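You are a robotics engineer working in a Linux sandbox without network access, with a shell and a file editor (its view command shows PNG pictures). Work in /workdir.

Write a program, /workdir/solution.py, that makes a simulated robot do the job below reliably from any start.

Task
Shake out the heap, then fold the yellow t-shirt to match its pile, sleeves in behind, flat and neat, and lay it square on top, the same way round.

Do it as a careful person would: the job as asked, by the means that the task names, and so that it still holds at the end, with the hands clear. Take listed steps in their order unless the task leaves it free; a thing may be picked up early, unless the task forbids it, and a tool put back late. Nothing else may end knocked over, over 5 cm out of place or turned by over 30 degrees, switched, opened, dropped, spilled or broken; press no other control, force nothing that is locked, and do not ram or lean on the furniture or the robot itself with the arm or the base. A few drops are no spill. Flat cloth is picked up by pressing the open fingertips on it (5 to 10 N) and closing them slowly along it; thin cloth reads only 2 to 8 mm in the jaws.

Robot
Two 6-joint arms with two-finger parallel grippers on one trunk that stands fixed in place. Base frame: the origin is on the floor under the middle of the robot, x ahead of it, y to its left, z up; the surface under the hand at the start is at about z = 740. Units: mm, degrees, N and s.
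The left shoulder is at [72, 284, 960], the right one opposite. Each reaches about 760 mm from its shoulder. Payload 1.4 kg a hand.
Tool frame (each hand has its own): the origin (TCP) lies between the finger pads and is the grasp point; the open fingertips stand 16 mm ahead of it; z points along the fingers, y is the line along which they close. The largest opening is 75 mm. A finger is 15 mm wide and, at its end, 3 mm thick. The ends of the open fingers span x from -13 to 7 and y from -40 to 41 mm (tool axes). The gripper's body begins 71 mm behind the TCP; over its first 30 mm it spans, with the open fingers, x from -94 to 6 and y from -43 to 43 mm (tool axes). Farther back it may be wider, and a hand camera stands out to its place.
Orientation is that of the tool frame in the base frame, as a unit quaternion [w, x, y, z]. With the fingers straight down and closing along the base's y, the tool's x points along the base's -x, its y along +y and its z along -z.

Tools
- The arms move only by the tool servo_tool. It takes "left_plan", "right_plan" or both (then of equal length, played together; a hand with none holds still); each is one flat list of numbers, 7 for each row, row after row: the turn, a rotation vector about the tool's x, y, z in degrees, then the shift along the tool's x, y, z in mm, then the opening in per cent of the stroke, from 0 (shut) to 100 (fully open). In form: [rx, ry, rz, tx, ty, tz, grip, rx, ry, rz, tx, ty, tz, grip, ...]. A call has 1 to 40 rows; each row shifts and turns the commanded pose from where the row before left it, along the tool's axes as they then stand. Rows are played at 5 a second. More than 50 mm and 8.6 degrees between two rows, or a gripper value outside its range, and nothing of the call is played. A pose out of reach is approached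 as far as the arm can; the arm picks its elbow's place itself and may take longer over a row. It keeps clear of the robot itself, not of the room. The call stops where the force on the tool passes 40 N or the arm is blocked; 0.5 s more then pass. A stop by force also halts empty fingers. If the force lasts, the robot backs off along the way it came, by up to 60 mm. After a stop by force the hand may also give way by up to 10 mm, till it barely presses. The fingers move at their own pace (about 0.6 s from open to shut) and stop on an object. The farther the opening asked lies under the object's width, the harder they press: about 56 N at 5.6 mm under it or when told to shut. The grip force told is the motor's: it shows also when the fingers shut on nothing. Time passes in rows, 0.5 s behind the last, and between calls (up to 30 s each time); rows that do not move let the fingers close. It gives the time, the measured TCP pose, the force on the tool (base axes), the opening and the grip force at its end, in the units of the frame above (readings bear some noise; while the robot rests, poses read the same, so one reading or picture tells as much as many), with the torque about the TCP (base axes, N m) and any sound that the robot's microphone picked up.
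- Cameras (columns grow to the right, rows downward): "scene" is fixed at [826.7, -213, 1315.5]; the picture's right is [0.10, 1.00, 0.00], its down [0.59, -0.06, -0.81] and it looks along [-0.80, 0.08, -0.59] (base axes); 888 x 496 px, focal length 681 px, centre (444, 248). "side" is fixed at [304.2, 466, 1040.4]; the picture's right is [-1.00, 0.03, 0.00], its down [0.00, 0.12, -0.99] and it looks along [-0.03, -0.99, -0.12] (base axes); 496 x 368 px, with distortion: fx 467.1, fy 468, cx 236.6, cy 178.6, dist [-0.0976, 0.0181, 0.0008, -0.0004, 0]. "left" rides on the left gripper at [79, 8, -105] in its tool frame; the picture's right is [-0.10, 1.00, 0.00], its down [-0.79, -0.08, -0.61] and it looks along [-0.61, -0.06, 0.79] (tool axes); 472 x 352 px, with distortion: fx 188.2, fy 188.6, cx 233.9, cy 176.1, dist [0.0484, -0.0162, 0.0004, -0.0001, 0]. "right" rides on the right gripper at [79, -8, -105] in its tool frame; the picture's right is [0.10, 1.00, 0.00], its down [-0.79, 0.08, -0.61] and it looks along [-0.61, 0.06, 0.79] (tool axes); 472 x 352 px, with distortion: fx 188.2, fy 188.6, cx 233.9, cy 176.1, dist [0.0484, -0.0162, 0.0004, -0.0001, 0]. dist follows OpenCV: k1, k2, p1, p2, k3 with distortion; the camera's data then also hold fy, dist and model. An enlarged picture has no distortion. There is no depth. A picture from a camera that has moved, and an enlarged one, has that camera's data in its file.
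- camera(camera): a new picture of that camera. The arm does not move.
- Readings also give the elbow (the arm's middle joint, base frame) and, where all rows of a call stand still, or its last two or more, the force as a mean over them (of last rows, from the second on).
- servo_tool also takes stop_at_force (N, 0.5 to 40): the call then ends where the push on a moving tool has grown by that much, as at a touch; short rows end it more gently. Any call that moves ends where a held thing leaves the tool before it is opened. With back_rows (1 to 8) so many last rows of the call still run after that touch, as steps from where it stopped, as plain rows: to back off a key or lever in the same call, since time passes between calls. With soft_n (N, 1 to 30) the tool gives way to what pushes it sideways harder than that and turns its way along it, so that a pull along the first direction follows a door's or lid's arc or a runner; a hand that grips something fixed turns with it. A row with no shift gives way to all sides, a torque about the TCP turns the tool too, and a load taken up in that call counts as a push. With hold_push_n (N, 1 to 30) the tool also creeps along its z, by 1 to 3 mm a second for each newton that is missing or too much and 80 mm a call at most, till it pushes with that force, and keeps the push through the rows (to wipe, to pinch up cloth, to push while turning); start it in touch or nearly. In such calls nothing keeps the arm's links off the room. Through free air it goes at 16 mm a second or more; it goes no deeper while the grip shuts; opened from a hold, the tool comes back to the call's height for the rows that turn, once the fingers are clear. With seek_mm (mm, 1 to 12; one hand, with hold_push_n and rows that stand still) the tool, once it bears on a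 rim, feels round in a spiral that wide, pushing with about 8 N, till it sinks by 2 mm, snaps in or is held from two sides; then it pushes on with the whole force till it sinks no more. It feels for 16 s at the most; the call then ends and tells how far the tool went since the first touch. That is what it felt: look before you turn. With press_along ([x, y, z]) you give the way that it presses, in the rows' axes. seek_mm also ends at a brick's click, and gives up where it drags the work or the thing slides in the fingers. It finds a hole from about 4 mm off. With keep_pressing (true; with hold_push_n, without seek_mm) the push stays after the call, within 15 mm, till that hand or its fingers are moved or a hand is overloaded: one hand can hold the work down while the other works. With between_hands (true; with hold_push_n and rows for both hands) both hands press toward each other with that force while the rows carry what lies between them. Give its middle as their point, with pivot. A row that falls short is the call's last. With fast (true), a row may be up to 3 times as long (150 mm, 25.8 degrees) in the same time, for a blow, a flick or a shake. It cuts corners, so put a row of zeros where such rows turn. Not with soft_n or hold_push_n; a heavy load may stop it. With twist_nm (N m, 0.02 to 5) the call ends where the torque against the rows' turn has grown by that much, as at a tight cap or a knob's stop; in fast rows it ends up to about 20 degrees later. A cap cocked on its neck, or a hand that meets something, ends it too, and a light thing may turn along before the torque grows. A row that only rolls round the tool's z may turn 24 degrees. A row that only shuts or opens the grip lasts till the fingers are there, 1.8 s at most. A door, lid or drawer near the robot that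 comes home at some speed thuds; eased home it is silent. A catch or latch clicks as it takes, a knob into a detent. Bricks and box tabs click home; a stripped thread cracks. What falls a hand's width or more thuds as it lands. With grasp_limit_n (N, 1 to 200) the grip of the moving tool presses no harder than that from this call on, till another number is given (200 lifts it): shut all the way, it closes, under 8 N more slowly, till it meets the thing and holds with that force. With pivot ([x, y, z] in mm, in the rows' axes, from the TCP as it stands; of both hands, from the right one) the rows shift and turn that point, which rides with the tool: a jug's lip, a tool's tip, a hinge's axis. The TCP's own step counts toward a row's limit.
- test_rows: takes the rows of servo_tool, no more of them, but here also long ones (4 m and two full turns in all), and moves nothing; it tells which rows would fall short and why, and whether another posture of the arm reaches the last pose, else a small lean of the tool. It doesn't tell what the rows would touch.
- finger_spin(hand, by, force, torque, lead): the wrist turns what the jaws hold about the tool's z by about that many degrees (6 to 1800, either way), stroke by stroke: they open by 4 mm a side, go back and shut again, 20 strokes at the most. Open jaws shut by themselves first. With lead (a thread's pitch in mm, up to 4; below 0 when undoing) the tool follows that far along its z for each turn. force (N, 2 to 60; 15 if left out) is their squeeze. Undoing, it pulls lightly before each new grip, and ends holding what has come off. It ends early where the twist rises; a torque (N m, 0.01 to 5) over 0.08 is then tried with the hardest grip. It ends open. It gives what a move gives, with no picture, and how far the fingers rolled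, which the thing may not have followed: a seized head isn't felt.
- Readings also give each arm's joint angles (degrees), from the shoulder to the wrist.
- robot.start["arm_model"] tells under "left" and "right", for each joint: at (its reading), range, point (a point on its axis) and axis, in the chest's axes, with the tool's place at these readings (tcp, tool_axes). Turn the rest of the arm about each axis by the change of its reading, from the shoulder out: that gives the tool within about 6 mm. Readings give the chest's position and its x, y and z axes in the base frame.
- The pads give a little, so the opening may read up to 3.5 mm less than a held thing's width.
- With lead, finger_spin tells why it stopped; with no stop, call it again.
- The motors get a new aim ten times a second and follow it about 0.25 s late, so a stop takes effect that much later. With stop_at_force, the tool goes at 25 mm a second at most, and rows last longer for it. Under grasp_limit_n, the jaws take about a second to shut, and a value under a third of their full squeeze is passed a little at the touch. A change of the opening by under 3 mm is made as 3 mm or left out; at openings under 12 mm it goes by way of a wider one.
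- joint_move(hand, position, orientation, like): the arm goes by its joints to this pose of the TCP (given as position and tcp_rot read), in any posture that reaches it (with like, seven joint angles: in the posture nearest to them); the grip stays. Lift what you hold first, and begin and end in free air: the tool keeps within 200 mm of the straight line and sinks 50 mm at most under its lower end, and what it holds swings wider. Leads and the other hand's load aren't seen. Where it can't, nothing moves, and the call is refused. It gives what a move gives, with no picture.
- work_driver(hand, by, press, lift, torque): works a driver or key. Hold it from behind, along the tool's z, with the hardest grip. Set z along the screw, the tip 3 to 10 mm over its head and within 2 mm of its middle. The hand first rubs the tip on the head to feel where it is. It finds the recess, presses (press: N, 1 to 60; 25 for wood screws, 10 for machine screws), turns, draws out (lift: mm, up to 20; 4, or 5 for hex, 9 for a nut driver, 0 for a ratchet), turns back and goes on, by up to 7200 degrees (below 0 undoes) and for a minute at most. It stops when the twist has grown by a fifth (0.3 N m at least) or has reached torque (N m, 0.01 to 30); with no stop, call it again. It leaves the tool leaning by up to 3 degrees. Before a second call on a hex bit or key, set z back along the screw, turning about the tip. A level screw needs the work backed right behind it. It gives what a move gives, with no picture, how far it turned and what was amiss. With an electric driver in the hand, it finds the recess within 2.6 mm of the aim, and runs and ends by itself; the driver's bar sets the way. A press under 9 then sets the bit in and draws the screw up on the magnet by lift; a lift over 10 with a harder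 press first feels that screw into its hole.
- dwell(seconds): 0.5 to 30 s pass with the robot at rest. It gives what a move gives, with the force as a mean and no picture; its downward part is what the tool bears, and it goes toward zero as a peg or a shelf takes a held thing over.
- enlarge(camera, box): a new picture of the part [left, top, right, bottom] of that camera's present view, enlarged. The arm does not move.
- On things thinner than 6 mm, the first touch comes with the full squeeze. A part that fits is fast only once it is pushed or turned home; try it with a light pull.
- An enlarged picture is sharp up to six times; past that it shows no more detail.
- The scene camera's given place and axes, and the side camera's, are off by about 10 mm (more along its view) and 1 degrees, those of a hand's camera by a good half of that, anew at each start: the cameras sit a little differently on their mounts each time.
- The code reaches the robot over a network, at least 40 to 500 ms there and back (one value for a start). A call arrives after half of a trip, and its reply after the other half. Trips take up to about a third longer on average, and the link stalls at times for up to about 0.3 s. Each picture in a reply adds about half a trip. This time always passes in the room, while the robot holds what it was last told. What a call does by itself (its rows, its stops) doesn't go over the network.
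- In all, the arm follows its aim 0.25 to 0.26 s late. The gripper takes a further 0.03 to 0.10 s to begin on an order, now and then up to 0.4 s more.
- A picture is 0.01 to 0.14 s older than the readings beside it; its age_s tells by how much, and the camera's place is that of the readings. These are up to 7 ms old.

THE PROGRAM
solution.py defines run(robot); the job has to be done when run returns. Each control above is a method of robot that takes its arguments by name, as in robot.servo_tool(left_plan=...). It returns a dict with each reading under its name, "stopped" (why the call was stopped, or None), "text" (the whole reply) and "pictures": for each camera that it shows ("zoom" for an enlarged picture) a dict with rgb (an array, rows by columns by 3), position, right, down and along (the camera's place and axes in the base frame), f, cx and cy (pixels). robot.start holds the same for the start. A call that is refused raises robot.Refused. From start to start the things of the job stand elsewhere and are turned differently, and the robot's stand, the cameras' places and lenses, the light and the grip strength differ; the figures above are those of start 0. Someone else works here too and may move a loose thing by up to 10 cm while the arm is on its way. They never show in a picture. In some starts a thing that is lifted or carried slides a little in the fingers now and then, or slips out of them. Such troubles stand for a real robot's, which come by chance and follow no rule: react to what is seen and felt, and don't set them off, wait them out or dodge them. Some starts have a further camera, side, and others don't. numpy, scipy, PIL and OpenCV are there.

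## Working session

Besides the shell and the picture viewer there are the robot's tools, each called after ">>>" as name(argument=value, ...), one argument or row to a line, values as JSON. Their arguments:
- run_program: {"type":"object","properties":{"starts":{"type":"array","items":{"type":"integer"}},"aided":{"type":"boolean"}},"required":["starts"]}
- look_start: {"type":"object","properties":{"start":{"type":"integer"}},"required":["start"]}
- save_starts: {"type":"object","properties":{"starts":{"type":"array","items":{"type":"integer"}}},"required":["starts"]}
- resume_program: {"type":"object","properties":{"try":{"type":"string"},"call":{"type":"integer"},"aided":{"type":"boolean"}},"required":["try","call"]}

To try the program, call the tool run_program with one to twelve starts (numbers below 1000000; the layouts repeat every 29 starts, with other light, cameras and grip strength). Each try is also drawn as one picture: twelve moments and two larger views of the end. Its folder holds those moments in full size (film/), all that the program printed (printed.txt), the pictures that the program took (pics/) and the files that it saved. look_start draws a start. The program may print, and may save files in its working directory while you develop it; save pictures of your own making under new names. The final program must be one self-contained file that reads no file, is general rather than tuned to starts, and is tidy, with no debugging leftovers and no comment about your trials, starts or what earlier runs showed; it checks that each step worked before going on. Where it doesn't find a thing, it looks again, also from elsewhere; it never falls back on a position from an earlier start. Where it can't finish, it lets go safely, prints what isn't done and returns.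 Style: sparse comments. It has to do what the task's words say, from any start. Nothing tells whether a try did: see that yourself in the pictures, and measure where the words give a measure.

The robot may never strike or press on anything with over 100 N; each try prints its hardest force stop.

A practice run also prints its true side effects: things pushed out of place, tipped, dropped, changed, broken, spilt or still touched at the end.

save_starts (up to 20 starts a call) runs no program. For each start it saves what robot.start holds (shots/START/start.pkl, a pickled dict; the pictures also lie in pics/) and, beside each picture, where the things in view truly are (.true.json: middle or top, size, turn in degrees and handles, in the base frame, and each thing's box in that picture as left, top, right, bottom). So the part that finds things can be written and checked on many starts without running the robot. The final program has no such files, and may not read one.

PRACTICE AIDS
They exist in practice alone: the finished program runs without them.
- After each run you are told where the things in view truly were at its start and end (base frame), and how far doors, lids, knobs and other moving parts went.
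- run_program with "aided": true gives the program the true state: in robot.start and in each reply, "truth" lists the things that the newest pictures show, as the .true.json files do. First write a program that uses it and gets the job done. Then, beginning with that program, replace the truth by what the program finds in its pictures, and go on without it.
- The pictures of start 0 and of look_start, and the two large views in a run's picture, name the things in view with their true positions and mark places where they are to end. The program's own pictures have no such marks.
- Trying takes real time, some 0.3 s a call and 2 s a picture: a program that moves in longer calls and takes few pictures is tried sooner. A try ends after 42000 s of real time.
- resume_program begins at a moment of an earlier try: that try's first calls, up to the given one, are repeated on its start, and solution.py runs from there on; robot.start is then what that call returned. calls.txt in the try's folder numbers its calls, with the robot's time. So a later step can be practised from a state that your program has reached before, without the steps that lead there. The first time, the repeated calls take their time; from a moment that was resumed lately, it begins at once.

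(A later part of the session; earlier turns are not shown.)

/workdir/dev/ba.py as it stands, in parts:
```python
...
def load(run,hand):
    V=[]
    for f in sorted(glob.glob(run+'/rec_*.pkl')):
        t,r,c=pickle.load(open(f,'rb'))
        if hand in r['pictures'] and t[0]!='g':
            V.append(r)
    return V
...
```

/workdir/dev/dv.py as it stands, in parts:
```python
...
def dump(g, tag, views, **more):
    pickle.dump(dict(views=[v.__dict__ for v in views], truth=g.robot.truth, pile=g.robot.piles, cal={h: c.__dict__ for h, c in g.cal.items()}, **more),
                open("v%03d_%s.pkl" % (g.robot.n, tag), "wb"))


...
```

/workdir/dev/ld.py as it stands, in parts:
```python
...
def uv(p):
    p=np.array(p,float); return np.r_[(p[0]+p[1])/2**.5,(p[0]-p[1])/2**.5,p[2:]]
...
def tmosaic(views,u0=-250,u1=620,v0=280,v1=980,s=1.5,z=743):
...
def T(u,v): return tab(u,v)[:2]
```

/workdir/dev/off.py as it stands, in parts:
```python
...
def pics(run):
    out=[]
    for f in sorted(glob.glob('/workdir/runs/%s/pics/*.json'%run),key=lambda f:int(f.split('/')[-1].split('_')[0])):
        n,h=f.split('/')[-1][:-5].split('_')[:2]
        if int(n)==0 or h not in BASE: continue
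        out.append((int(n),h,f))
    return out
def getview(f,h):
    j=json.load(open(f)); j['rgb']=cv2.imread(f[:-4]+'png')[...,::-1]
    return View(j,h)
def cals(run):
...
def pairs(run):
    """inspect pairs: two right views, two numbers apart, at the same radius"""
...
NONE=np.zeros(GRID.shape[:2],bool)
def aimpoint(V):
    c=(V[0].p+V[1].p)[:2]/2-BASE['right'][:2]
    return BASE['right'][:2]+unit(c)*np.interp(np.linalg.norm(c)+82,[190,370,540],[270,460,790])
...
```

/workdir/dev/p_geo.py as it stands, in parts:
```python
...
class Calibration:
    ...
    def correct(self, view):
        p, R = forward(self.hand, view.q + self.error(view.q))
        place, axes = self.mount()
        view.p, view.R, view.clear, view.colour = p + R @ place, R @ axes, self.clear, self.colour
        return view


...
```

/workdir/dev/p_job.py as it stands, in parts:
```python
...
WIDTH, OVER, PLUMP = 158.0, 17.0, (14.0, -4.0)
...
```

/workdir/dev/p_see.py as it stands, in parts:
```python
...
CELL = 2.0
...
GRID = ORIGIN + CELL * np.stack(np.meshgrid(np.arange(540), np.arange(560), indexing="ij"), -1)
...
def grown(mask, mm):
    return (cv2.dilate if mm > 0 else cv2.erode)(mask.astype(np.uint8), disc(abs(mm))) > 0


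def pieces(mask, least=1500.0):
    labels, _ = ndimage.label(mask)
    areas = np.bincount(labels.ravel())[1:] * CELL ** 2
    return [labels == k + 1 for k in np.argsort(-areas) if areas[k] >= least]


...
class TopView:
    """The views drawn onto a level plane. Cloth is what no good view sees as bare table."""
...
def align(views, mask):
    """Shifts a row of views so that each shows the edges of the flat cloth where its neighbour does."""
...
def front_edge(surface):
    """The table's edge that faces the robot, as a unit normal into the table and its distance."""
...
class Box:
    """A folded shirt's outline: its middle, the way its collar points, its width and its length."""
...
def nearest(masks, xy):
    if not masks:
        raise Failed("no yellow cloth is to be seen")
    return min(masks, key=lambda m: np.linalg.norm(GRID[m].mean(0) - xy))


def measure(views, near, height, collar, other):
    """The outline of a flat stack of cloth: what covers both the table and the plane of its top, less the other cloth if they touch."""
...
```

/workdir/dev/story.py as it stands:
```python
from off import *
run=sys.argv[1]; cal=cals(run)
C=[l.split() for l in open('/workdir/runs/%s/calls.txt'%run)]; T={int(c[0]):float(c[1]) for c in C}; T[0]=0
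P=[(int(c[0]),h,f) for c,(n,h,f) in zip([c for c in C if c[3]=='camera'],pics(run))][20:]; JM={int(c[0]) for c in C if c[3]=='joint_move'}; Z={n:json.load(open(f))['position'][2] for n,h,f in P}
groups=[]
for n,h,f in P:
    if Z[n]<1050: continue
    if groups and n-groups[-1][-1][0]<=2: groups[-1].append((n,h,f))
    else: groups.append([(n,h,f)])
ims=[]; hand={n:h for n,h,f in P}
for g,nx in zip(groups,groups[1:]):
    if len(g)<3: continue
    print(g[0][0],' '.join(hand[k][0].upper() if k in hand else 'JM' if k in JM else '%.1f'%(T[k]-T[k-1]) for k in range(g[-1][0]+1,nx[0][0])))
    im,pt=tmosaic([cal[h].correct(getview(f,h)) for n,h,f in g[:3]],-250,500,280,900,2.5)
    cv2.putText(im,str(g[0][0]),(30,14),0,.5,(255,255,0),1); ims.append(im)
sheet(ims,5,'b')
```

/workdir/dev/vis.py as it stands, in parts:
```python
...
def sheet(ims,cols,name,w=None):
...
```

View /workdir/v/a.jpg

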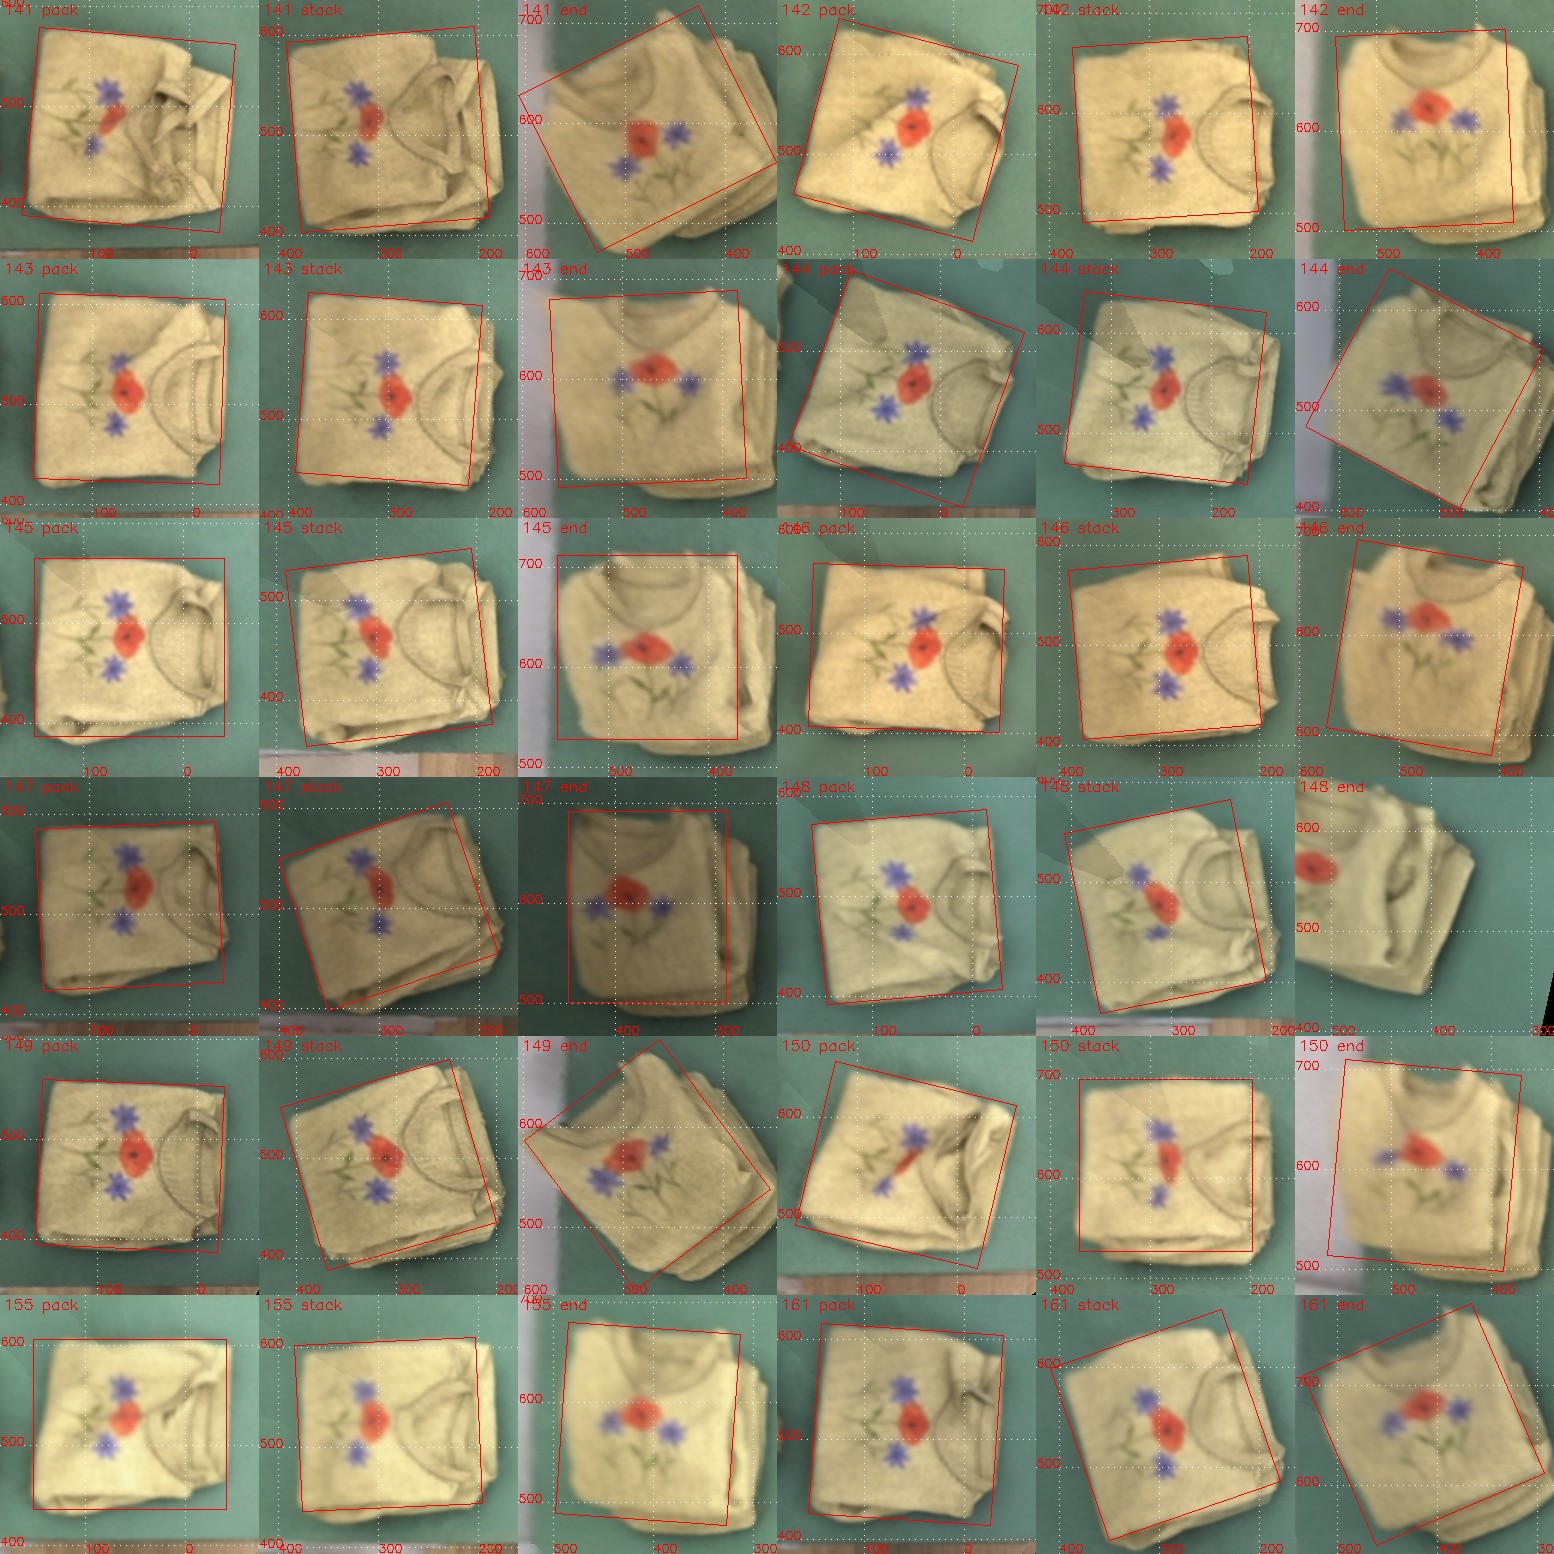

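View /workdir/v/c.jpg

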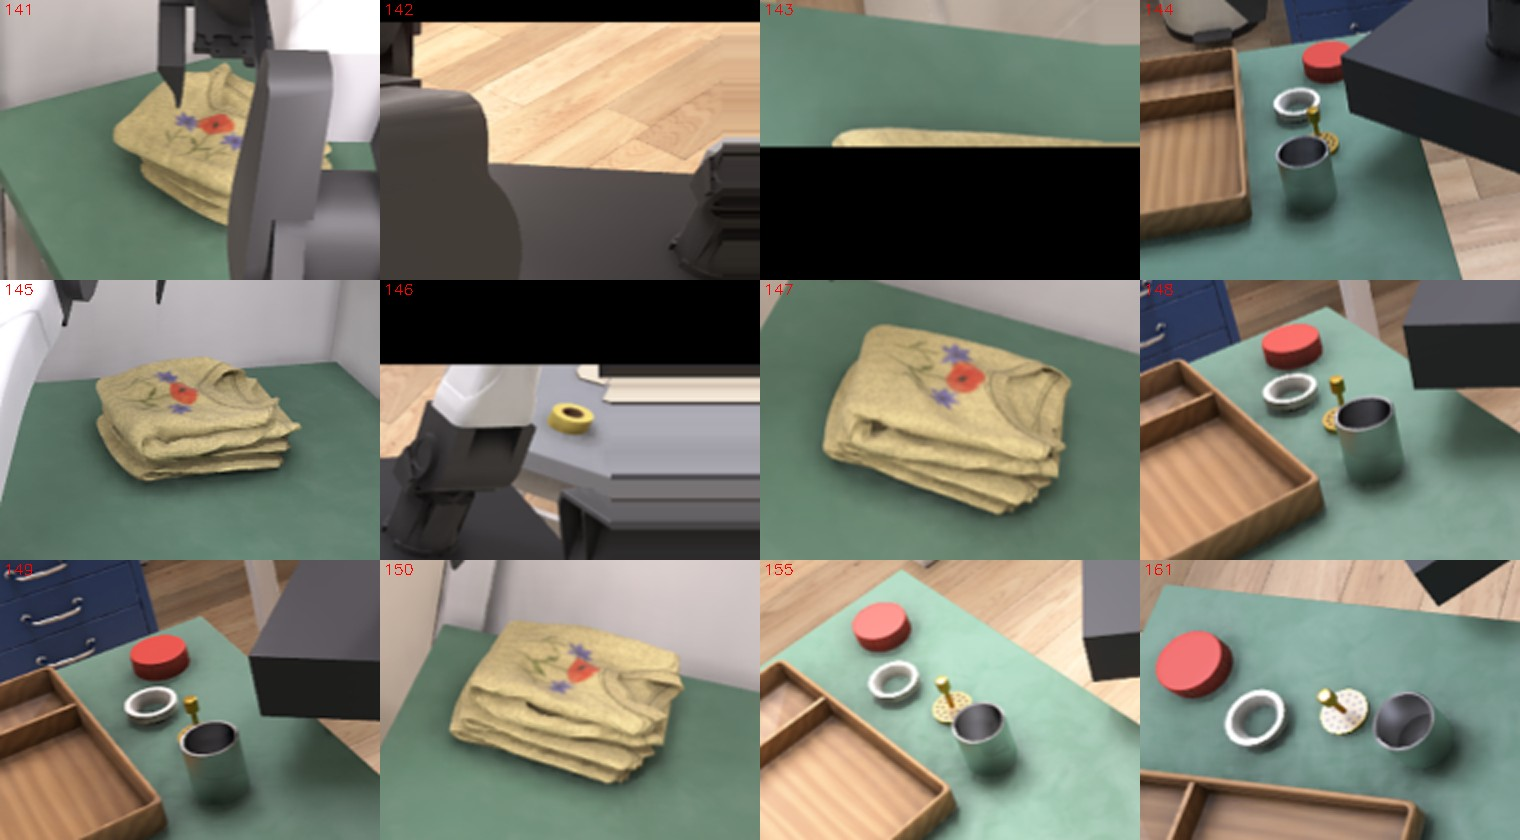

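```bash
cd /workdir/dev && cat > t094.py <<'EOF'
import numpy as np
np.set_printoptions(precision=0,suppress=True)
D={141:((751,-84),(832,-110),(763,-104),-109,(759,-109)),142:((757,-112),(831,-188),(763,-115),-130,(760,-108)),143:((760,-84),(823,-151),(765,-94),-132,(760,-88)),145:((758,-99),(825,-161),(775,-109),-131,(772,-104)),
146:((760,-77),(811,-169),(757,-81),-140,(754,-74)),147:((701,-154),(777,-211),(709,-159),-131,(707,-151)),148:((750,-26),(806,-96),(754,-31),-145,(737,-29)),149:((750,-52),(836,-59),(754,-58),-96,(741,-61)),
150:((770,-99),(828,-171),(763,-106),-136,(760,-100)),155:((696,-120),(748,-186),(698,-121),-134,(694,-115)),161:((778,-173),(859,-221),(786,-180),-112,(779,-176))}
for k,(m,n,p,y,lo) in D.items():
    t=np.radians(y+90); c=np.array([np.cos(t),np.sin(t)]); M=np.array([[-c[1],c[0]],c]); L=lambda q:M@(np.array(q)-p)
    print(k,'mid',L(m),'neck',L(n),'lower shirt',L(lo))
EOF
python3 t094.py; python3 story.py 094_start150 | cut -c1-200
```

```text
141 mid [ 15. -18.] neck [17. 67.] lower shirt [-6. -2.]
142 mid [-2. -7.] neck [-12.  99.] lower shirt [ 3. -7.]
143 mid [  4. -10.] neck [-4. 81.] lower shirt [ 1. -8.]
145 mid [ -4. -19.] neck [-6. 72.] lower shirt [ 2. -6.]
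146 mid [ 5. -1.] neck [-15. 102.] lower shirt [ 2. -7.]
147 mid [-1. -9.] neck [ 5. 85.] lower shirt [ 5. -7.]
148 mid [-0. -6.] neck [ 5. 83.] lower shirt [-13. -11.]
149 mid [ 6. -5.] neck [ 8. 82.] lower shirt [ -4. -13.]
150 mid [10. -0.] neck [ 2. 92.] lower shirt [ 2. -6.]
155 mid [-1. -2.] neck [-12.  81.] lower shirt [ 2. -7.]
161 mid [  3. -10.] neck [-11.  83.] lower shirt [ 1. -8.]
45 3.6 L R 1.9 1.6 0.8 2.8 0.9 0.9 0.8 0.9 0.9 1.8 0.2 1.6 4.1 1.6 2.3 1.2 2.2
74 4.0 L R 2.1 1.5 0.9 2.5 0.9 0.9 1.0 1.9 0.1 2.3 4.0 1.7 2.3 1.0 1.9
97 2.6 1.6 1.9 0.8 1.2 1.0 1.8
109 2.2 1.7 1.8 0.9 1.4 0.8 1.9
121 2.5 R 1.8 1.0 1.6 0.9 1.8 1.6 1.1 1.8
136 2.4 R 1.7 1.5 0.8 2.9 1.8 1.1 2.0
150 2.5 1.6 1.8 0.9 1.2 0.9 1.8
162 2.6 R 1.8 1.4 0.9 1.9 1.7 1.1 2.5
176 2.2 R 2.0 1.4 0.8 3.1 1.7 1.0 2.0
190 3.7 L R 2.3 1.5 0.8 4.9 1.6 2.3 0.9 1.6
206 3.6 L R 1.9 1.4 0.9 1.5 L 1.9 1.5 0.9 1.5 L 2.0 1.4 0.8 3.1 1.0 1.0 1.1 1.6 0.2 2.2 4.7 2.2 1.8 2.3 3.4 1.6 1.1 2.4
252 3.8 L R 2.1 1.5 0.9 1.4 R 1.8 1.5 0.8 3.3 1.0 0.9 0.9 1.7 0.1 1.9 4.0 1.8 2.3 1.1 2.3
280 4.0 L R 2.1 1.4 0.9 1.4 L 2.1 1.4 0.9 3.2 0.9 0.9 1.1 1.6 0.2 1.8 4.1 1.6 2.3 1.0 2.1
308 4.1 L R 2.1 1.4 0.9 3.3 0.9 1.1 0.9 2.0 0.2 1.7 3.8 1.7 2.2 1.1 2.0
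331 4.1 L R 1.7 1.5 0.8 3.2 0.9 0.8 1.6 0.2 1.7 4.0 1.9 2.2 1.1 2.7
353 3.8 L R 1.7 1.0 1.1 1.1 1.4 1.1 1.4 L 1.8 1.0 1.0 1.1 1.4 1.0 1.7 L 1.8 1.0 1.1 1.0 1.5 1.0 1.5 1.5 1.8 1.9 1.0 1.0
389 4.0 L R 1.7 1.4 0.8 2.7 1.2 0.9 1.2 1.7 0.2 2.0 4.1 1.6 2.2 1.1 2.0
412 4.1 L R 2.1 1.0 2.0 0.8 3.3 0.9 0.8 1.6 0.2 2.3 6.8 1.8 2.5 1.0 2.6
435 3.0 1.7 1.8 0.8 1.3 0.8 2.3
447 4.0 L R 2.1 1.5 1.0 2.7 0.9 0.9 0.9 0.8 1.7 0.1 2.1 4.0 1.7 2.4 1.1 1.8
471 2.9 1.7 1.8 0.9 1.2 0.9 2.2
483 3.9 L R 2.0 1.4 0.8 2.8 0.8 1.2 0.8 0.8 1.8 0.2 1.6 4.0 1.7 2.2 1.1 2.0
507 4.6 L R 1.9 1.4 0.9 2.5 0.9 0.8 1.9 3.9 1.4 1.1 2.2 2.4 1.0 1.1
529 4.0 L R 1.9 2.0 1.3 2.5 0.8 1.0 0.9 0.8 0.9 0.8 0.9 0.8 1.6 0.2 2.3 4.0 1.7 2.2 1.1 2.4
557 3.9 L R 2.2 1.4 0.9 3.3 0.9 0.9 0.9 0.8 0.9 0.9 1.0 0.8 1.6 0.3 1.7 4.1 1.7 2.2 1.0 2.4
585 3.8 L R 1.9 1.5 0.8 2.7 0.9 0.9 1.8 0.2 2.0 4.1 1.6 2.3 1.0 1.9
607 4.6 L R 2.1 1.4 0.8 3.2 0.8 1.0 0.9 0.8 1.7 0.1 2.4 4.3 1.8 2.3 1.1 1.8
631 3.6 L R 2.0 1.4 0.9 1.4 L R 2.0 1.4 0.9 1.4 L 1.9 1.5 0.8 2.8 0.8 0.8 1.7 0.1 1.8 4.0 2.2 1.7 2.2 3.7 1.6 1.1 1.8
667 3.8 L R 2.1 1.4 1.0 3.4 0.8 0.8 1.1 1.7 0.2 1.7 3.8 1.7 2.3 1.1 2.3
690 3.7 L R 1.9 1.4 0.9 2.9 0.9 0.8 0.9 1.6 0.1 2.3 4.0 1.7 2.2 1.1 1.8
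713 2.2 1.6 2.0 0.8 1.3 0.8 1.9
725 2.6 R 1.7 1.1 1.4 0.8 1.9 1.6 1.1 1.8
740 2.4 R 1.7 1.4 0.9 2.6 1.7 1.0 2.0
754 2.4 1.6 1.9 0.8 1.3 1.0 1.8
766 2.6 R 1.8 1.5 0.8 1.9 1.6 1.1 2.4
780 2.2 R 1.9 1.5 0.9 3.0 1.7 1.0 2.1
794 3.7 L R 1.9 1.5 0.8 3.1 0.8 0.8 0.9 0.9 1.7 0.1 1.7 3.8 1.6 2.3 1.1 2.6
824 4.1 L R 2.1 1.5 0.8 3.1 1.0 1.0 0.9 0.9 0.8 1.1 1.0 1.1 0.9 0.9 0.8 0.8 1.7 0.1 1.7 3.8 1.9 2.2 1.1 2.4
856 4.6 L R 1.9 1.4 1.0 1.5 L R 1.9 1.4 0.9 1.4 L 1.9 1.5 0.9 2.4 0.9 0.9 0.9 1.9 0.2 1.9 4.1 1.6 2.5 1.0 2.5
890 3.9 L R 1.9 1.5 1.0 2.6 0.8 0.8 0.9 1.1 1.9 0.1 2.3 4.0 1.7 2.2 1.1 1.8
914 4.0 L R 2.1 1.4 0.9 2.8 1.0 0.9 0.8 1.6 0.2 2.1 4.0 1.7 2.2 1.1 1.8
937 2.2 1.6 1.9 0.8 1.4 0.9 1.8
949 2.6 R 1.7 1.1 1.4 0.9 1.8 1.7 1.0 1.9
964 2.5 R 1.7 1.4 1.0 2.6 1.7 1.3 2.0
978 2.4 1.7 1.8 0.9 1.2 0.8 1.9
990 2.6 R 1.7 1.5 0.9 1.8 1.6 1.1 2.4
1004 2.2 R 1.9 1.5 0.8 3.0 1.7 1.0 2.1
1018 2.6 1.6 1.9 0.8 1.3 0.8 1.7
1036 2.7 1.6 1.9 0.8 1.3 0.9 1.8
1048 3.5 L R 2.1 1.5 0.8 3.2 1.1 0.9 1.0 0.9 2.1 0.1 1.7 4.0 1.8 2.2 1.1 2.6
1072 4.5 L R 2.1 1.4 0.9 3.4 1.1 1.0 0.8 0.9 0.8 0.9 0.9 1.0 0.8 1.8 0.2 1.6 4.1 1.8 2.3 1.0 2.7
1101 4.5 L R 1.9 1.4 0.9 1.4 L 2.0 1.4 0.8 1.5 L 1.9 1.5 0.8 2.6 0.8 0.9 0.9 1.7 0.1 2.3 4.3 1.6 2.3 1.0 2.5
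1134 3.8 L R 1.9 1.4 0.9 2.5 0.9 0.9 1.1 0.9 1.7 0.2 2.6 4.3 1.9 2.3 1.0 1.9
1158 4.0 L R 2.2 2.0 0.9 3.0 0.9 0.9 0.9 1.9 0.2 2.2 4.2 1.6 2.3 1.0 1.9
1181 3.8 L R 1.9 1.5 0.8 2.5 1.0 0.8 0.8 0.9 1.6 0.2 1.9 3.8 1.7 2.3 1.0 2.1
1205 4.0 L R 2.1 1.9 1.0 3.0 0.9 0.8 0.9 1.9 0.2 2.1 4.1 1.7 2.2 1.1 1.8
1228 2.3 1.6 1.8 0.9 1.3 0.8 1.9
1240 2.7 R 1.7 1.1 1.5 1.0 1.9 1.6 1.1 1.9
1255 2.4 R 1.7 1.5 0.8 2.9 1.7 1.0 2.1
1269 2.3 1.7 1.9 0.8 1.2 0.8 1.9
1281 2.6 R 1.7 1.5 0.8 1.9 1.6 1.0 2.5
1295 2.3 R 2.1 1.4 0.9 3.1 1.6 1.0 2.1
1309 3.6 L R 2.0 1.4 0.8 4.8 1.6 2.3 0.9 1.8
1325 2.8 1.5 2.4 0.9 1.8 1.7
1388 3.0 1.5 3.9 0.8 1.9 1.6
1401 3.7 L R 2.2 2.1 0.8 6.9 1.6 1.9 2.2
```

View /workdir/v/b.jpg

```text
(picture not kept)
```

```bash
cd /workdir/dev && cat > strips.py <<'EOF'
from off import *
from multiprocessing import Pool
def one(r):
    run=r.split('/')[-1]; cal=cals(run)
    views=[cal[h].correct(getview(f,h)) for n,h,f in pics(run)[:20]]
    top=TopView(views); front=front_edge(pieces(grown(grown(top.surely_table, -4), 4))[0])
    C=[l.split() for l in open(r+'/calls.txt')]
    P=[(int(c[0]),h,f) for c,(n,h,f) in zip([c for c in C if c[3]=='camera'],pics(run))][20:]; Z={n:json.load(open(f))['position'][2] for n,h,f in P}
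    groups=[]
    for n,h,f in P:
        if Z[n]<1050: continue
        if groups and n-groups[-1][-1][0]<=2: groups[-1].append((n,h,f))
        else: groups.append([(n,h,f)])
    out=[]
    for g in groups:
        if len(g)<3: continue
        V=[cal[h].correct(getview(f,h)) for n,h,f in g[:3]]
        ms=pieces(TopView(V,4).cloth,9000)
        if not ms: continue
        m=nearest(ms,T(100,front[2]+110)); b=Box(m,T(1,0))
        if b.size[1]>340 and b.size[0]<225 and b.fill>.85:
            if m.sum()*CELL**2>55000:
                align(V,m); m=nearest(pieces(TopView(V,4).cloth,9000),b.middle); b=Box(m,T(1,0))
            q=(GRID[m]-b.middle)@np.array([b.across,b.collar]).T
            w=[np.ptp(np.percentile(q[abs(q[:,1]-l)<12,0],[1,99])) for l in(-160,-80,0,80,150)]
            out.append((g[0][0],b.size[0],b.fill,w))
    return run,front[2],out
if __name__=='__main__':
    R=Pool(2).map(one,sorted(glob.glob('/workdir/runs/'+sys.argv[1])))
    pickle.dump(R,open('/tmp/strips_%s.pkl'%sys.argv[2],'wb'))
    for run,e,out in sorted(R,key=lambda r:r[1]):
        print(run,int(run[9:])%29,'edge %.0f'%e,*['| #%d %.0f %.2f %s'%(n,w,f,np.round(ws)) for n,w,f,ws in out])
EOF
time python3 strips.py '094_*' b; 
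```

```text
094_start145 0 edge 346 | #205 188 0.94 [156. 184. 184. 176. 171.] | #415 173 0.95 [141. 168. 170. 167. 157.]
094_start144 28 edge 348 | #166 164 0.95 [138. 158. 161. 158. 158.] | #423 174 0.95 [140. 170. 172. 167. 162.]
094_start149 4 edge 355 | #178 158 0.97 [142. 156. 156. 151. 146.]
094_start146 1 edge 355 | #183 160 0.96 [143. 158. 157. 150. 145.]
094_start141 25 edge 364 | #209 172 0.96 [143. 164. 168. 169. 167.]
094_start148 3 edge 365 | #167 177 0.96 [156. 172. 174. 170. 167.]
094_start143 27 edge 395 | #208 186 0.93 [143. 177. 181. 172. 168.]
094_start147 2 edge 397 | #193 155 0.95 [131. 152. 152. 148. 138.]
094_start142 26 edge 398 | #281 164 0.96 [139. 158. 161. 163. 158.]
094_start161 16 edge 400 | #209 186 0.95 [154. 181. 181. 178. 170.]
094_start155 10 edge 409 | #220 164 0.96 [141. 156. 159. 160. 161.]
094_start150 5 edge 447 | #190 156 0.99 [146. 152. 152. 153. 151.] | #794 145 0.98 [133. 143. 144. 142. 136.] | #1018 146 0.97 [130. 136. 141. 145. 141.] | #1036 147 0.97 [134. 138. 141. 146. 142.] | #1309 157 0.96 [137. 153. 153. 151. 146.]
real	0m20.477s
user	0m32.238s
sys	0m3.363s
```

```bash
cd /workdir/dev && time python3 strips.py '0[89][069]_start1??' a; sed -n 95,245p p_see.py
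```

```text
090_start128 12 edge 340 | #179 172 0.97 [157. 169. 170. 166. 161.]
090_start138 22 edge 342 | #203 172 0.97 [154. 163. 167. 167. 169.] | #222 171 0.98 [154. 166. 169. 166. 168.]
090_start127 11 edge 344 | #208 179 0.98 [163. 172. 175. 175. 172.]
086_start109 22 edge 345 | #222 168 0.97 [147. 166. 163. 164. 159.]
089_start116 0 edge 346 | #217 183 0.95 [155. 179. 180. 172. 168.]
089_start115 28 edge 346 | #178 162 0.97 [142. 159. 161. 158. 153.]
086_start105 18 edge 347 | #193 183 0.95 [158. 176. 180. 175. 169.]
086_start101 14 edge 348 | #208 176 0.96 [149. 170. 172. 171. 170.] | #628 176 0.95 [147. 169. 174. 170. 162.]
086_start104 17 edge 348 | #178 186 0.95 [159. 185. 183. 176. 166.]
086_start110 23 edge 350 | #216 169 0.95 [144. 157. 163. 167. 160.]
086_start100 13 edge 351 | #183 166 0.95 [143. 159. 163. 161. 144.]
090_start129 13 edge 351 | #166 171 0.95 [146. 169. 167. 163. 154.]
086_start102 15 edge 352 | #198 180 0.93 [138. 171. 178. 173. 172.] | #452 168 0.97 [152. 165. 165. 163. 155.]
089_start117 1 edge 354 | #178 183 0.93 [163. 181. 173. 166. 154.]
090_start120 4 edge 356 | #165 176 0.97 [158. 172. 170. 168. 167.]
090_start136 20 edge 356 | #178 182 0.96 [157. 177. 175. 177. 176.]
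090_start123 7 edge 357 | #267 172 0.94 [142. 162. 171. 166. 156.] | #557 177 0.94 [147. 167. 177. 168. 161.]
086_start107 20 edge 357 | #309 160 0.97 [142. 149. 154. 158. 154.]
090_start124 8 edge 358 | #171 158 0.98 [142. 151. 154. 154. 156.]
089_start112 25 edge 360 | #252 175 0.94 [139. 167. 169. 171. 162.]
090_start125 9 edge 364 | #217 173 0.96 [144. 170. 170. 170. 163.]
090_start140 24 edge 364 | #171 157 0.97 [147. 149. 154. 155. 145.]
089_start119 3 edge 365 | #178 174 0.96 [150. 167. 171. 169. 166.]
086_start111 24 edge 366 | #174 165 0.95 [139. 153. 160. 160. 163.]
090_start122 6 edge 386 | #230 191 0.94 [157. 177. 185. 184. 178.]
089_start114 27 edge 396 | #216 175 0.96 [161. 175. 171. 164. 156.]
089_start118 2 edge 396 | #186 167 0.97 [147. 160. 162. 163. 163.]
089_start113 26 edge 396 | #679 180 0.93 [123. 169. 175. 176. 179.]
090_start132 16 edge 401 | #240 167 0.94 [133. 153. 158. 161. 165.]
086_start103 16 edge 401 | #203 174 0.96 [154. 169. 172. 166. 156.]
089_start135 19 edge 402 | #223 155 0.92 [115. 135. 146. 150. 153.] | #446 166 0.97 [145. 159. 163. 164. 160.]
086_start106 19 edge 404 | #223 168 0.96 [140. 163. 165. 164. 162.]
089_start137 21 edge 405 | #213 170 0.98 [154. 164. 167. 163. 167.]
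086_start108 21 edge 406 | #217 166 0.93 [134. 146. 154. 158. 164.]
089_start126 10 edge 408 | #218 177 0.96 [146. 173. 173. 171. 177.]
089_start121 5 edge 446 | #190 157 0.96 [136. 154. 155. 151. 144.]

def best_shift(score, cost):
    search = len(score) // 2
    shifts = CELL * np.stack(np.mgrid[-search:search + 1, -search:search + 1], -1)
    best = np.unravel_index(np.argmax(score - (shifts ** 2).sum(-1) * cost), score.shape)
    return shifts[best], score[best]


def misplacement(view, mask, other, xy, height):
    """How far the cloth near xy, as a close view shows it, lies from where it was mapped, and how well the two then agree."""
    seen, points = patch(view, xy, 39, height)
    seen = (seen * sample(~grown(other, 16), points))[11:-11, 11:-11]
    shift, score = best_shift(cv2.matchTemplate(2 * sample(mask, points) - 1, seen, cv2.TM_CCORR) / (np.abs(seen).sum() + 50), 1e-4)
    return -shift, score


def align(views, mask):
    """Shifts a row of views so that each shows the edges of the flat cloth where its neighbour does."""
    layers, shifts = [], [np.zeros(2)]
    for v in views:
        seen, points = patch(v, GRID[mask].mean(0), 150, 3)
        layers.append(seen * (np.linalg.norm(points - v.p[:2], axis=-1) < v.p[2] - TABLE))
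    near = sample(grown(mask, 24), points)
    for first, second in zip(layers, layers[1:]):
        weight = near * abs(second) * grown(grown(abs(first) > 0.5, 8), -28)
        score = -cv2.matchTemplate(first, second[10:-10, 10:-10], cv2.TM_SQDIFF, mask=weight[10:-10, 10:-10])
        shifts.append(shifts[-1] + best_shift(score, 0.4)[0])
    for v, shift in zip(views, shifts - np.mean(shifts, axis=0)):
        v.p = v.p + np.r_[shift, 0]


def to_rim(mask, xy, way):
    steps = np.arange(0, 100, 1.0)
    return steps[np.r_[sample(mask, xy + np.outer(steps[:-1], way)) < 0.5, True].argmax()]


def from_rim(mask, xy, way, depth):
    return xy + way * (to_rim(mask, xy, way) - depth)


def extreme(points, direction, depth=23.0):
    """The middle of the cloth that lies farthest along a direction."""
    reach = points @ unit(direction)
    tip = points[reach.argmax()]
    return points[(reach > reach.max() - depth) & (np.linalg.norm(points - tip, axis=1) < 100)].mean(0)


def cap(points, tip, depth):
    """The middle of the cloth that lies nearest to a tip."""
    away = np.linalg.norm(points - tip, axis=1)
    return points[away < away.min() + depth].mean(0)


def tip_pairs(mask, lowest):
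    """Pairs of tips of a tangled shirt. Two sleeves, or both ends of the hem, cost least: no armpit or long crease parts them."""
    rim = outline(mask)[::3]
    fill = sample(cv2.filter2D(mask.astype(np.float32), -1, disc(65) / disc(65).sum()), rim) + np.linspace(0, 1e-3, len(rim))
    tips = np.nonzero((fill <= np.where(cdist(rim, rim) < 90, fill, 1).min(1)) & (fill < 0.39))[0]
    for a, b in itertools.permutations(tips, 2):
        arc = (a + np.arange((b - a) % len(rim) + 1)) % len(rim)
        length, outward = np.linalg.norm(rim[a] - rim[b]), left_of(unit(rim[a] - rim[b]))
        hull = cv2.convexHull(np.float32([*rim[arc], *(rim[arc] - 500 * outward)]))
        notch = max(cv2.pointPolygonTest(hull, tuple(p), True) for p in rim[arc])
        crease = length > 320 and ((rim[arc] - rim[a]) @ outward).max() < 30
        blunt, passed = np.maximum(fill[[a, b]] - 0.31, 0).sum(), np.maximum(0.35 - fill[np.intersect1d(arc[1:-1], tips)], 0).sum()
        if length > 150:
            yield min(notch / 16, 2.5) + 2 * crease + 35 * (blunt + passed) + 3 * max(0, -outward @ lowest) ** 2, rim[[a, b]]


def distances(mask):
    """Signed distance to the mask's edge, positive outside."""
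    inner, outer = (cv2.distanceTransform(m.astype(np.uint8), cv2.DIST_L2, 5) for m in (mask, ~mask))
    return CELL * np.where(mask, 0.5 - inner, outer - 0.5)


# Half the outline of a flat t-shirt: across from its middle, and down from beside the neck.
HALF = np.array([(0, 15), (30, 12), (48, 0), (125, 38), (230, 100), (176, 168), (145, 152), (145, 390), (0, 390)], float)
EDGES = ("neck", "neck", "shoulder", "sleeve", "sleeve", "sleeve", "side", "hem")
HEM = HALF[7]
TRACE = [(name, sign, p * [sign, 1]) for sign in (1, -1) for name, a, b in zip(EDGES, HALF, HALF[1:])
         for p in np.linspace(a, b, int(np.linalg.norm(b - a) / 12) + 1, endpoint=False)]
PART, SIDE, POINTS = (np.array(column) for column in zip(*TRACE))


class Shape:
    """A flat t-shirt's place on the table."""

    def __init__(self, neck, down):
        self.neck, self.down, self.across = np.asarray(neck, float), unit(down), left_of(unit(down))

    def place(self, points):
        return self.neck + np.asarray(points, float) @ [self.across, self.down]

    def local(self, points):
        return (points - self.neck) @ np.transpose([self.across, self.down])

    def misfit(self, points):
        return np.minimum(np.abs(self.off[points]), 20).sum() / max(1, points.sum())

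    def area(self):
        return inside(self.place(np.vstack([HALF, HALF[::-1] * [-1, 1]])))


def fit_shirt(mask, axis):
    """The flat t-shirt, lying roughly along that heading, whose outline follows the mask best."""
    field, middle = distances(mask), np.array([0.0, 190.0])
    weight = np.where(PART == "sleeve", 0.5, 1.0)
    centres = GRID[mask].mean(0) + np.mgrid[-72:73:12, -72:73:12].reshape(2, -1).T

    def cost(centres, angle, limit):
        shape = Shape((0, 0), toward(angle))
        off = np.abs(sample(field, centres[:, None] + shape.place(POINTS - middle)))
        return np.minimum(off, limit) @ weight / weight.sum()

    angles = axis + np.r_[-36:37:6, 144:217:6]
    coarse = np.array([cost(centres, angle, 30) for angle in angles])
    starts = np.argsort(coarse.min(1))[:6]
    best = min((minimize(lambda x: cost(x[None, :2], x[2], 20)[0], x, method="Nelder-Mead",
                         options=dict(initial_simplex=x + np.vstack([np.zeros(3), np.diag([6, 6, 3])]), xatol=0.3, fatol=0.02))
                for x in (np.r_[centres[coarse[k].argmin()], angles[k]] for k in starts)), key=lambda r: r.fun)
    shape = Shape(best.x[:2] - toward(best.x[2]) * middle[1], toward(best.x[2]))
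    shape.off, shape.share = sample(field, shape.place(POINTS)), mask.sum() / shape.area().sum()
    shape.error = shape.misfit(SIDE != 0) + 30 * (mask & ~shape.area()).sum() / mask.sum()
    return shape


def refit(shape, mask, sides):
    """The shape followed by its neck, its hem and the sides that still lie open."""
    field, points = distances(mask), POINTS[(abs(POINTS[:, 0]) < 66) | np.isin(SIDE, sides)]
    weight = np.where(points[:, 1] < 20, 4, 1)
    moved = lambda x: Shape(shape.neck + x[:2], toward(heading(shape.down) + x[2]))
    best = minimize(lambda x: np.minimum(np.abs(sample(field, moved(x).place(points))), 20) @ weight / weight.sum(), np.zeros(3), method="Nelder-Mead",
                    options=dict(initial_simplex=np.vstack([np.zeros(3), np.diag([8, 8, 3])]), xatol=0.3, fatol=0.02))
    return moved(best.x)


def front_edge(surface):
    """The table's edge that faces the robot, as a unit normal into the table and its distance."""
    rim = outline(surface)
    best = 0
    for angle in np.arange(-80, 80, 0.5):
        into = toward(angle)
        facing = rim[(sample(surface, rim + 25 * into) > 0.5) & (sample(surface, rim - 25 * into) < 0.5)]
        counts = np.convolve(np.histogram(facing @ into, np.arange(150, 600, 2))[0], np.ones(4), "same")
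        if counts.max() > best:
            best, points = counts.max(), facing[np.abs(facing @ into - 150 - 2 * counts.argmax()) < 6]
    normal = np.linalg.svd(points - points.mean(0), full_matrices=False)[2][1]
    normal *= np.sign(normal @ points[0])
    return np.r_[normal, np.mean(points @ normal)]


real	0m47.620s
user	1m20.196s
sys	0m3.943s
```

```bash
cd /workdir/dev && cat > packs.py <<'EOF'
from off import *
ims=[]
for r in sorted(glob.glob('/workdir/runs/%s'%sys.argv[1]),key=lambda d:int(d.split('start')[1])):
    run=r.split('/')[-1]; PP=pairs(run); home=measure(PP[0][1],aimpoint(PP[0][1]),40,None,NONE); prev=-99; L=[]
    for n,V in PP:
        a=aimpoint(V)
        if uv(a)[0]<170 and n>prev+70:
            prev=n
            try: b=measure(V,a,22,T(-1,0),NONE)
            except Failed: continue
            L.append((n,V,b))
    for k,(n,V,b) in enumerate(L):
        if len(L)==1 and len(sys.argv)>2 and run[9:] not in sys.argv[2:]: continue
        print(run,n,'rejected' if k<len(L)-1 else 'kept','%.3f'%b.fill,b.size-home.size-PLUMP,len(b.red),len(home.red),(b.red.mean(0)-b.middle)@np.array([b.across,b.collar]).T)
        c=uv(b.middle); im,pt=tmosaic(V,int(c[0]-130),int(c[0]+130),int(c[1]-130),int(c[1]+130),1,764)
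        cv2.putText(im,'%s %d %s'%(run[9:],n,'rejected' if k<len(L)-1 else ''),(3,14),0,.5,(255,0,0),1); ims.append(im[:259,:259])
sheet(ims,6,'a')
EOF
python3 packs.py '0[89][0469]_start1??' 141
```

```text
086_start101 263 rejected 0.921 [21.6 -3.5] 159 158 [23.  -6.4]
086_start101 703 kept 0.926 [19.1 -4.9] 184 158 [9.2 2.5]
086_start102 252 rejected 0.897 [24.3 -1.7] 233 190 [24.2 -9. ]
086_start102 525 kept 0.951 [-2.7 -4.9] 200 190 [4.5 6.7]
086_start107 374 rejected 0.938 [0.7 3.2] 149 177 [19.7  2.8]
086_start107 448 kept 0.936 [0.7 3.5] 149 177 [20.  3.]
086_start110 221 rejected 0.810 [109.9 169.7] 0 153 [nan nan]
086_start110 308 kept 0.948 [18.3  1.9] 195 153 [15.6 -5.1]
089_start115 179 rejected 0.842 [108.8 164.2] 0 164 [nan nan]
089_start115 284 kept 0.929 [-5.3  1.3] 210 164 [ 9.  13.2]
089_start116 222 rejected 0.843 [107.1 159.6] 0 175 [nan nan]
089_start116 318 kept 0.916 [17.3 -6.8] 186 175 [11.6  4.5]
090_start123 330 rejected 0.892 [3.6 6.6] 212 162 [ 7.6 -7.9]
090_start123 629 kept 0.934 [10.8 -1.9] 203 162 [5.6 2.8]
090_start124 167 rejected 0.850 [108.7 -44.5] 0 174 [nan nan]
090_start124 277 kept 0.943 [19.7 -3.7] 166 174 [12.9  8. ]
089_start137 73 rejected 0.847 [  0.3 -39.3] 0 170 [nan nan]
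089_start137 269 kept 0.945 [11.   4.2] 220 170 [  3.4 -13.5]
094_start141 263 kept 0.921 [12.3  8.6] 84 167 [ 12.  -18.5]
094_start144 166 rejected 0.809 [113.4 175.3] 0 189 [nan nan]
094_start144 490 rejected 0.909 [10.1 -1.6] 223 189 [8.  4.3]
094_start144 566 kept 0.908 [10.1 -1.6] 223 189 [8.2 4.2]
094_start145 260 rejected 0.923 [25.7  1.4] 196 157 [ 2.9 -1.9]
094_start145 482 kept 0.911 [4.5 1.4] 200 157 [12.7 -1.9]
094_start146 180 rejected 0.846 [103.2 168.6] 0 158 [nan nan]
094_start146 296 kept 0.943 [-10.4   4.8] 209 158 [ 1.9 17.2]
094_start150 243 rejected 0.947 [-9.1 -5.9] 0 156 [nan nan]
094_start150 663 rejected 0.857 [ 22.  136.9] 244 156 [ -14.1 -132.6]
094_start150 1398 rejected 0.921 [-4.7 -0.6] 30 156 [8.9 0.9]
094_start150 1473 kept 0.920 [-4.3 -0.6] 31 156 [7.2 0. ]/workdir/dev/packs.py:14: RuntimeWarning: Mean of empty slice.
  print(run,n,'rejected' if k<len(L)-1 else 'kept','%.3f'%b.fill,b.size-home.size-PLUMP,len(b.red),len(home.red),(b.red.mean(0)-b.middle)@np.array([b.across,b.collar]).T)
numpy/_core/_methods.py:136: RuntimeWarning: invalid value encountered in divide
  ret = um.true_divide(
```

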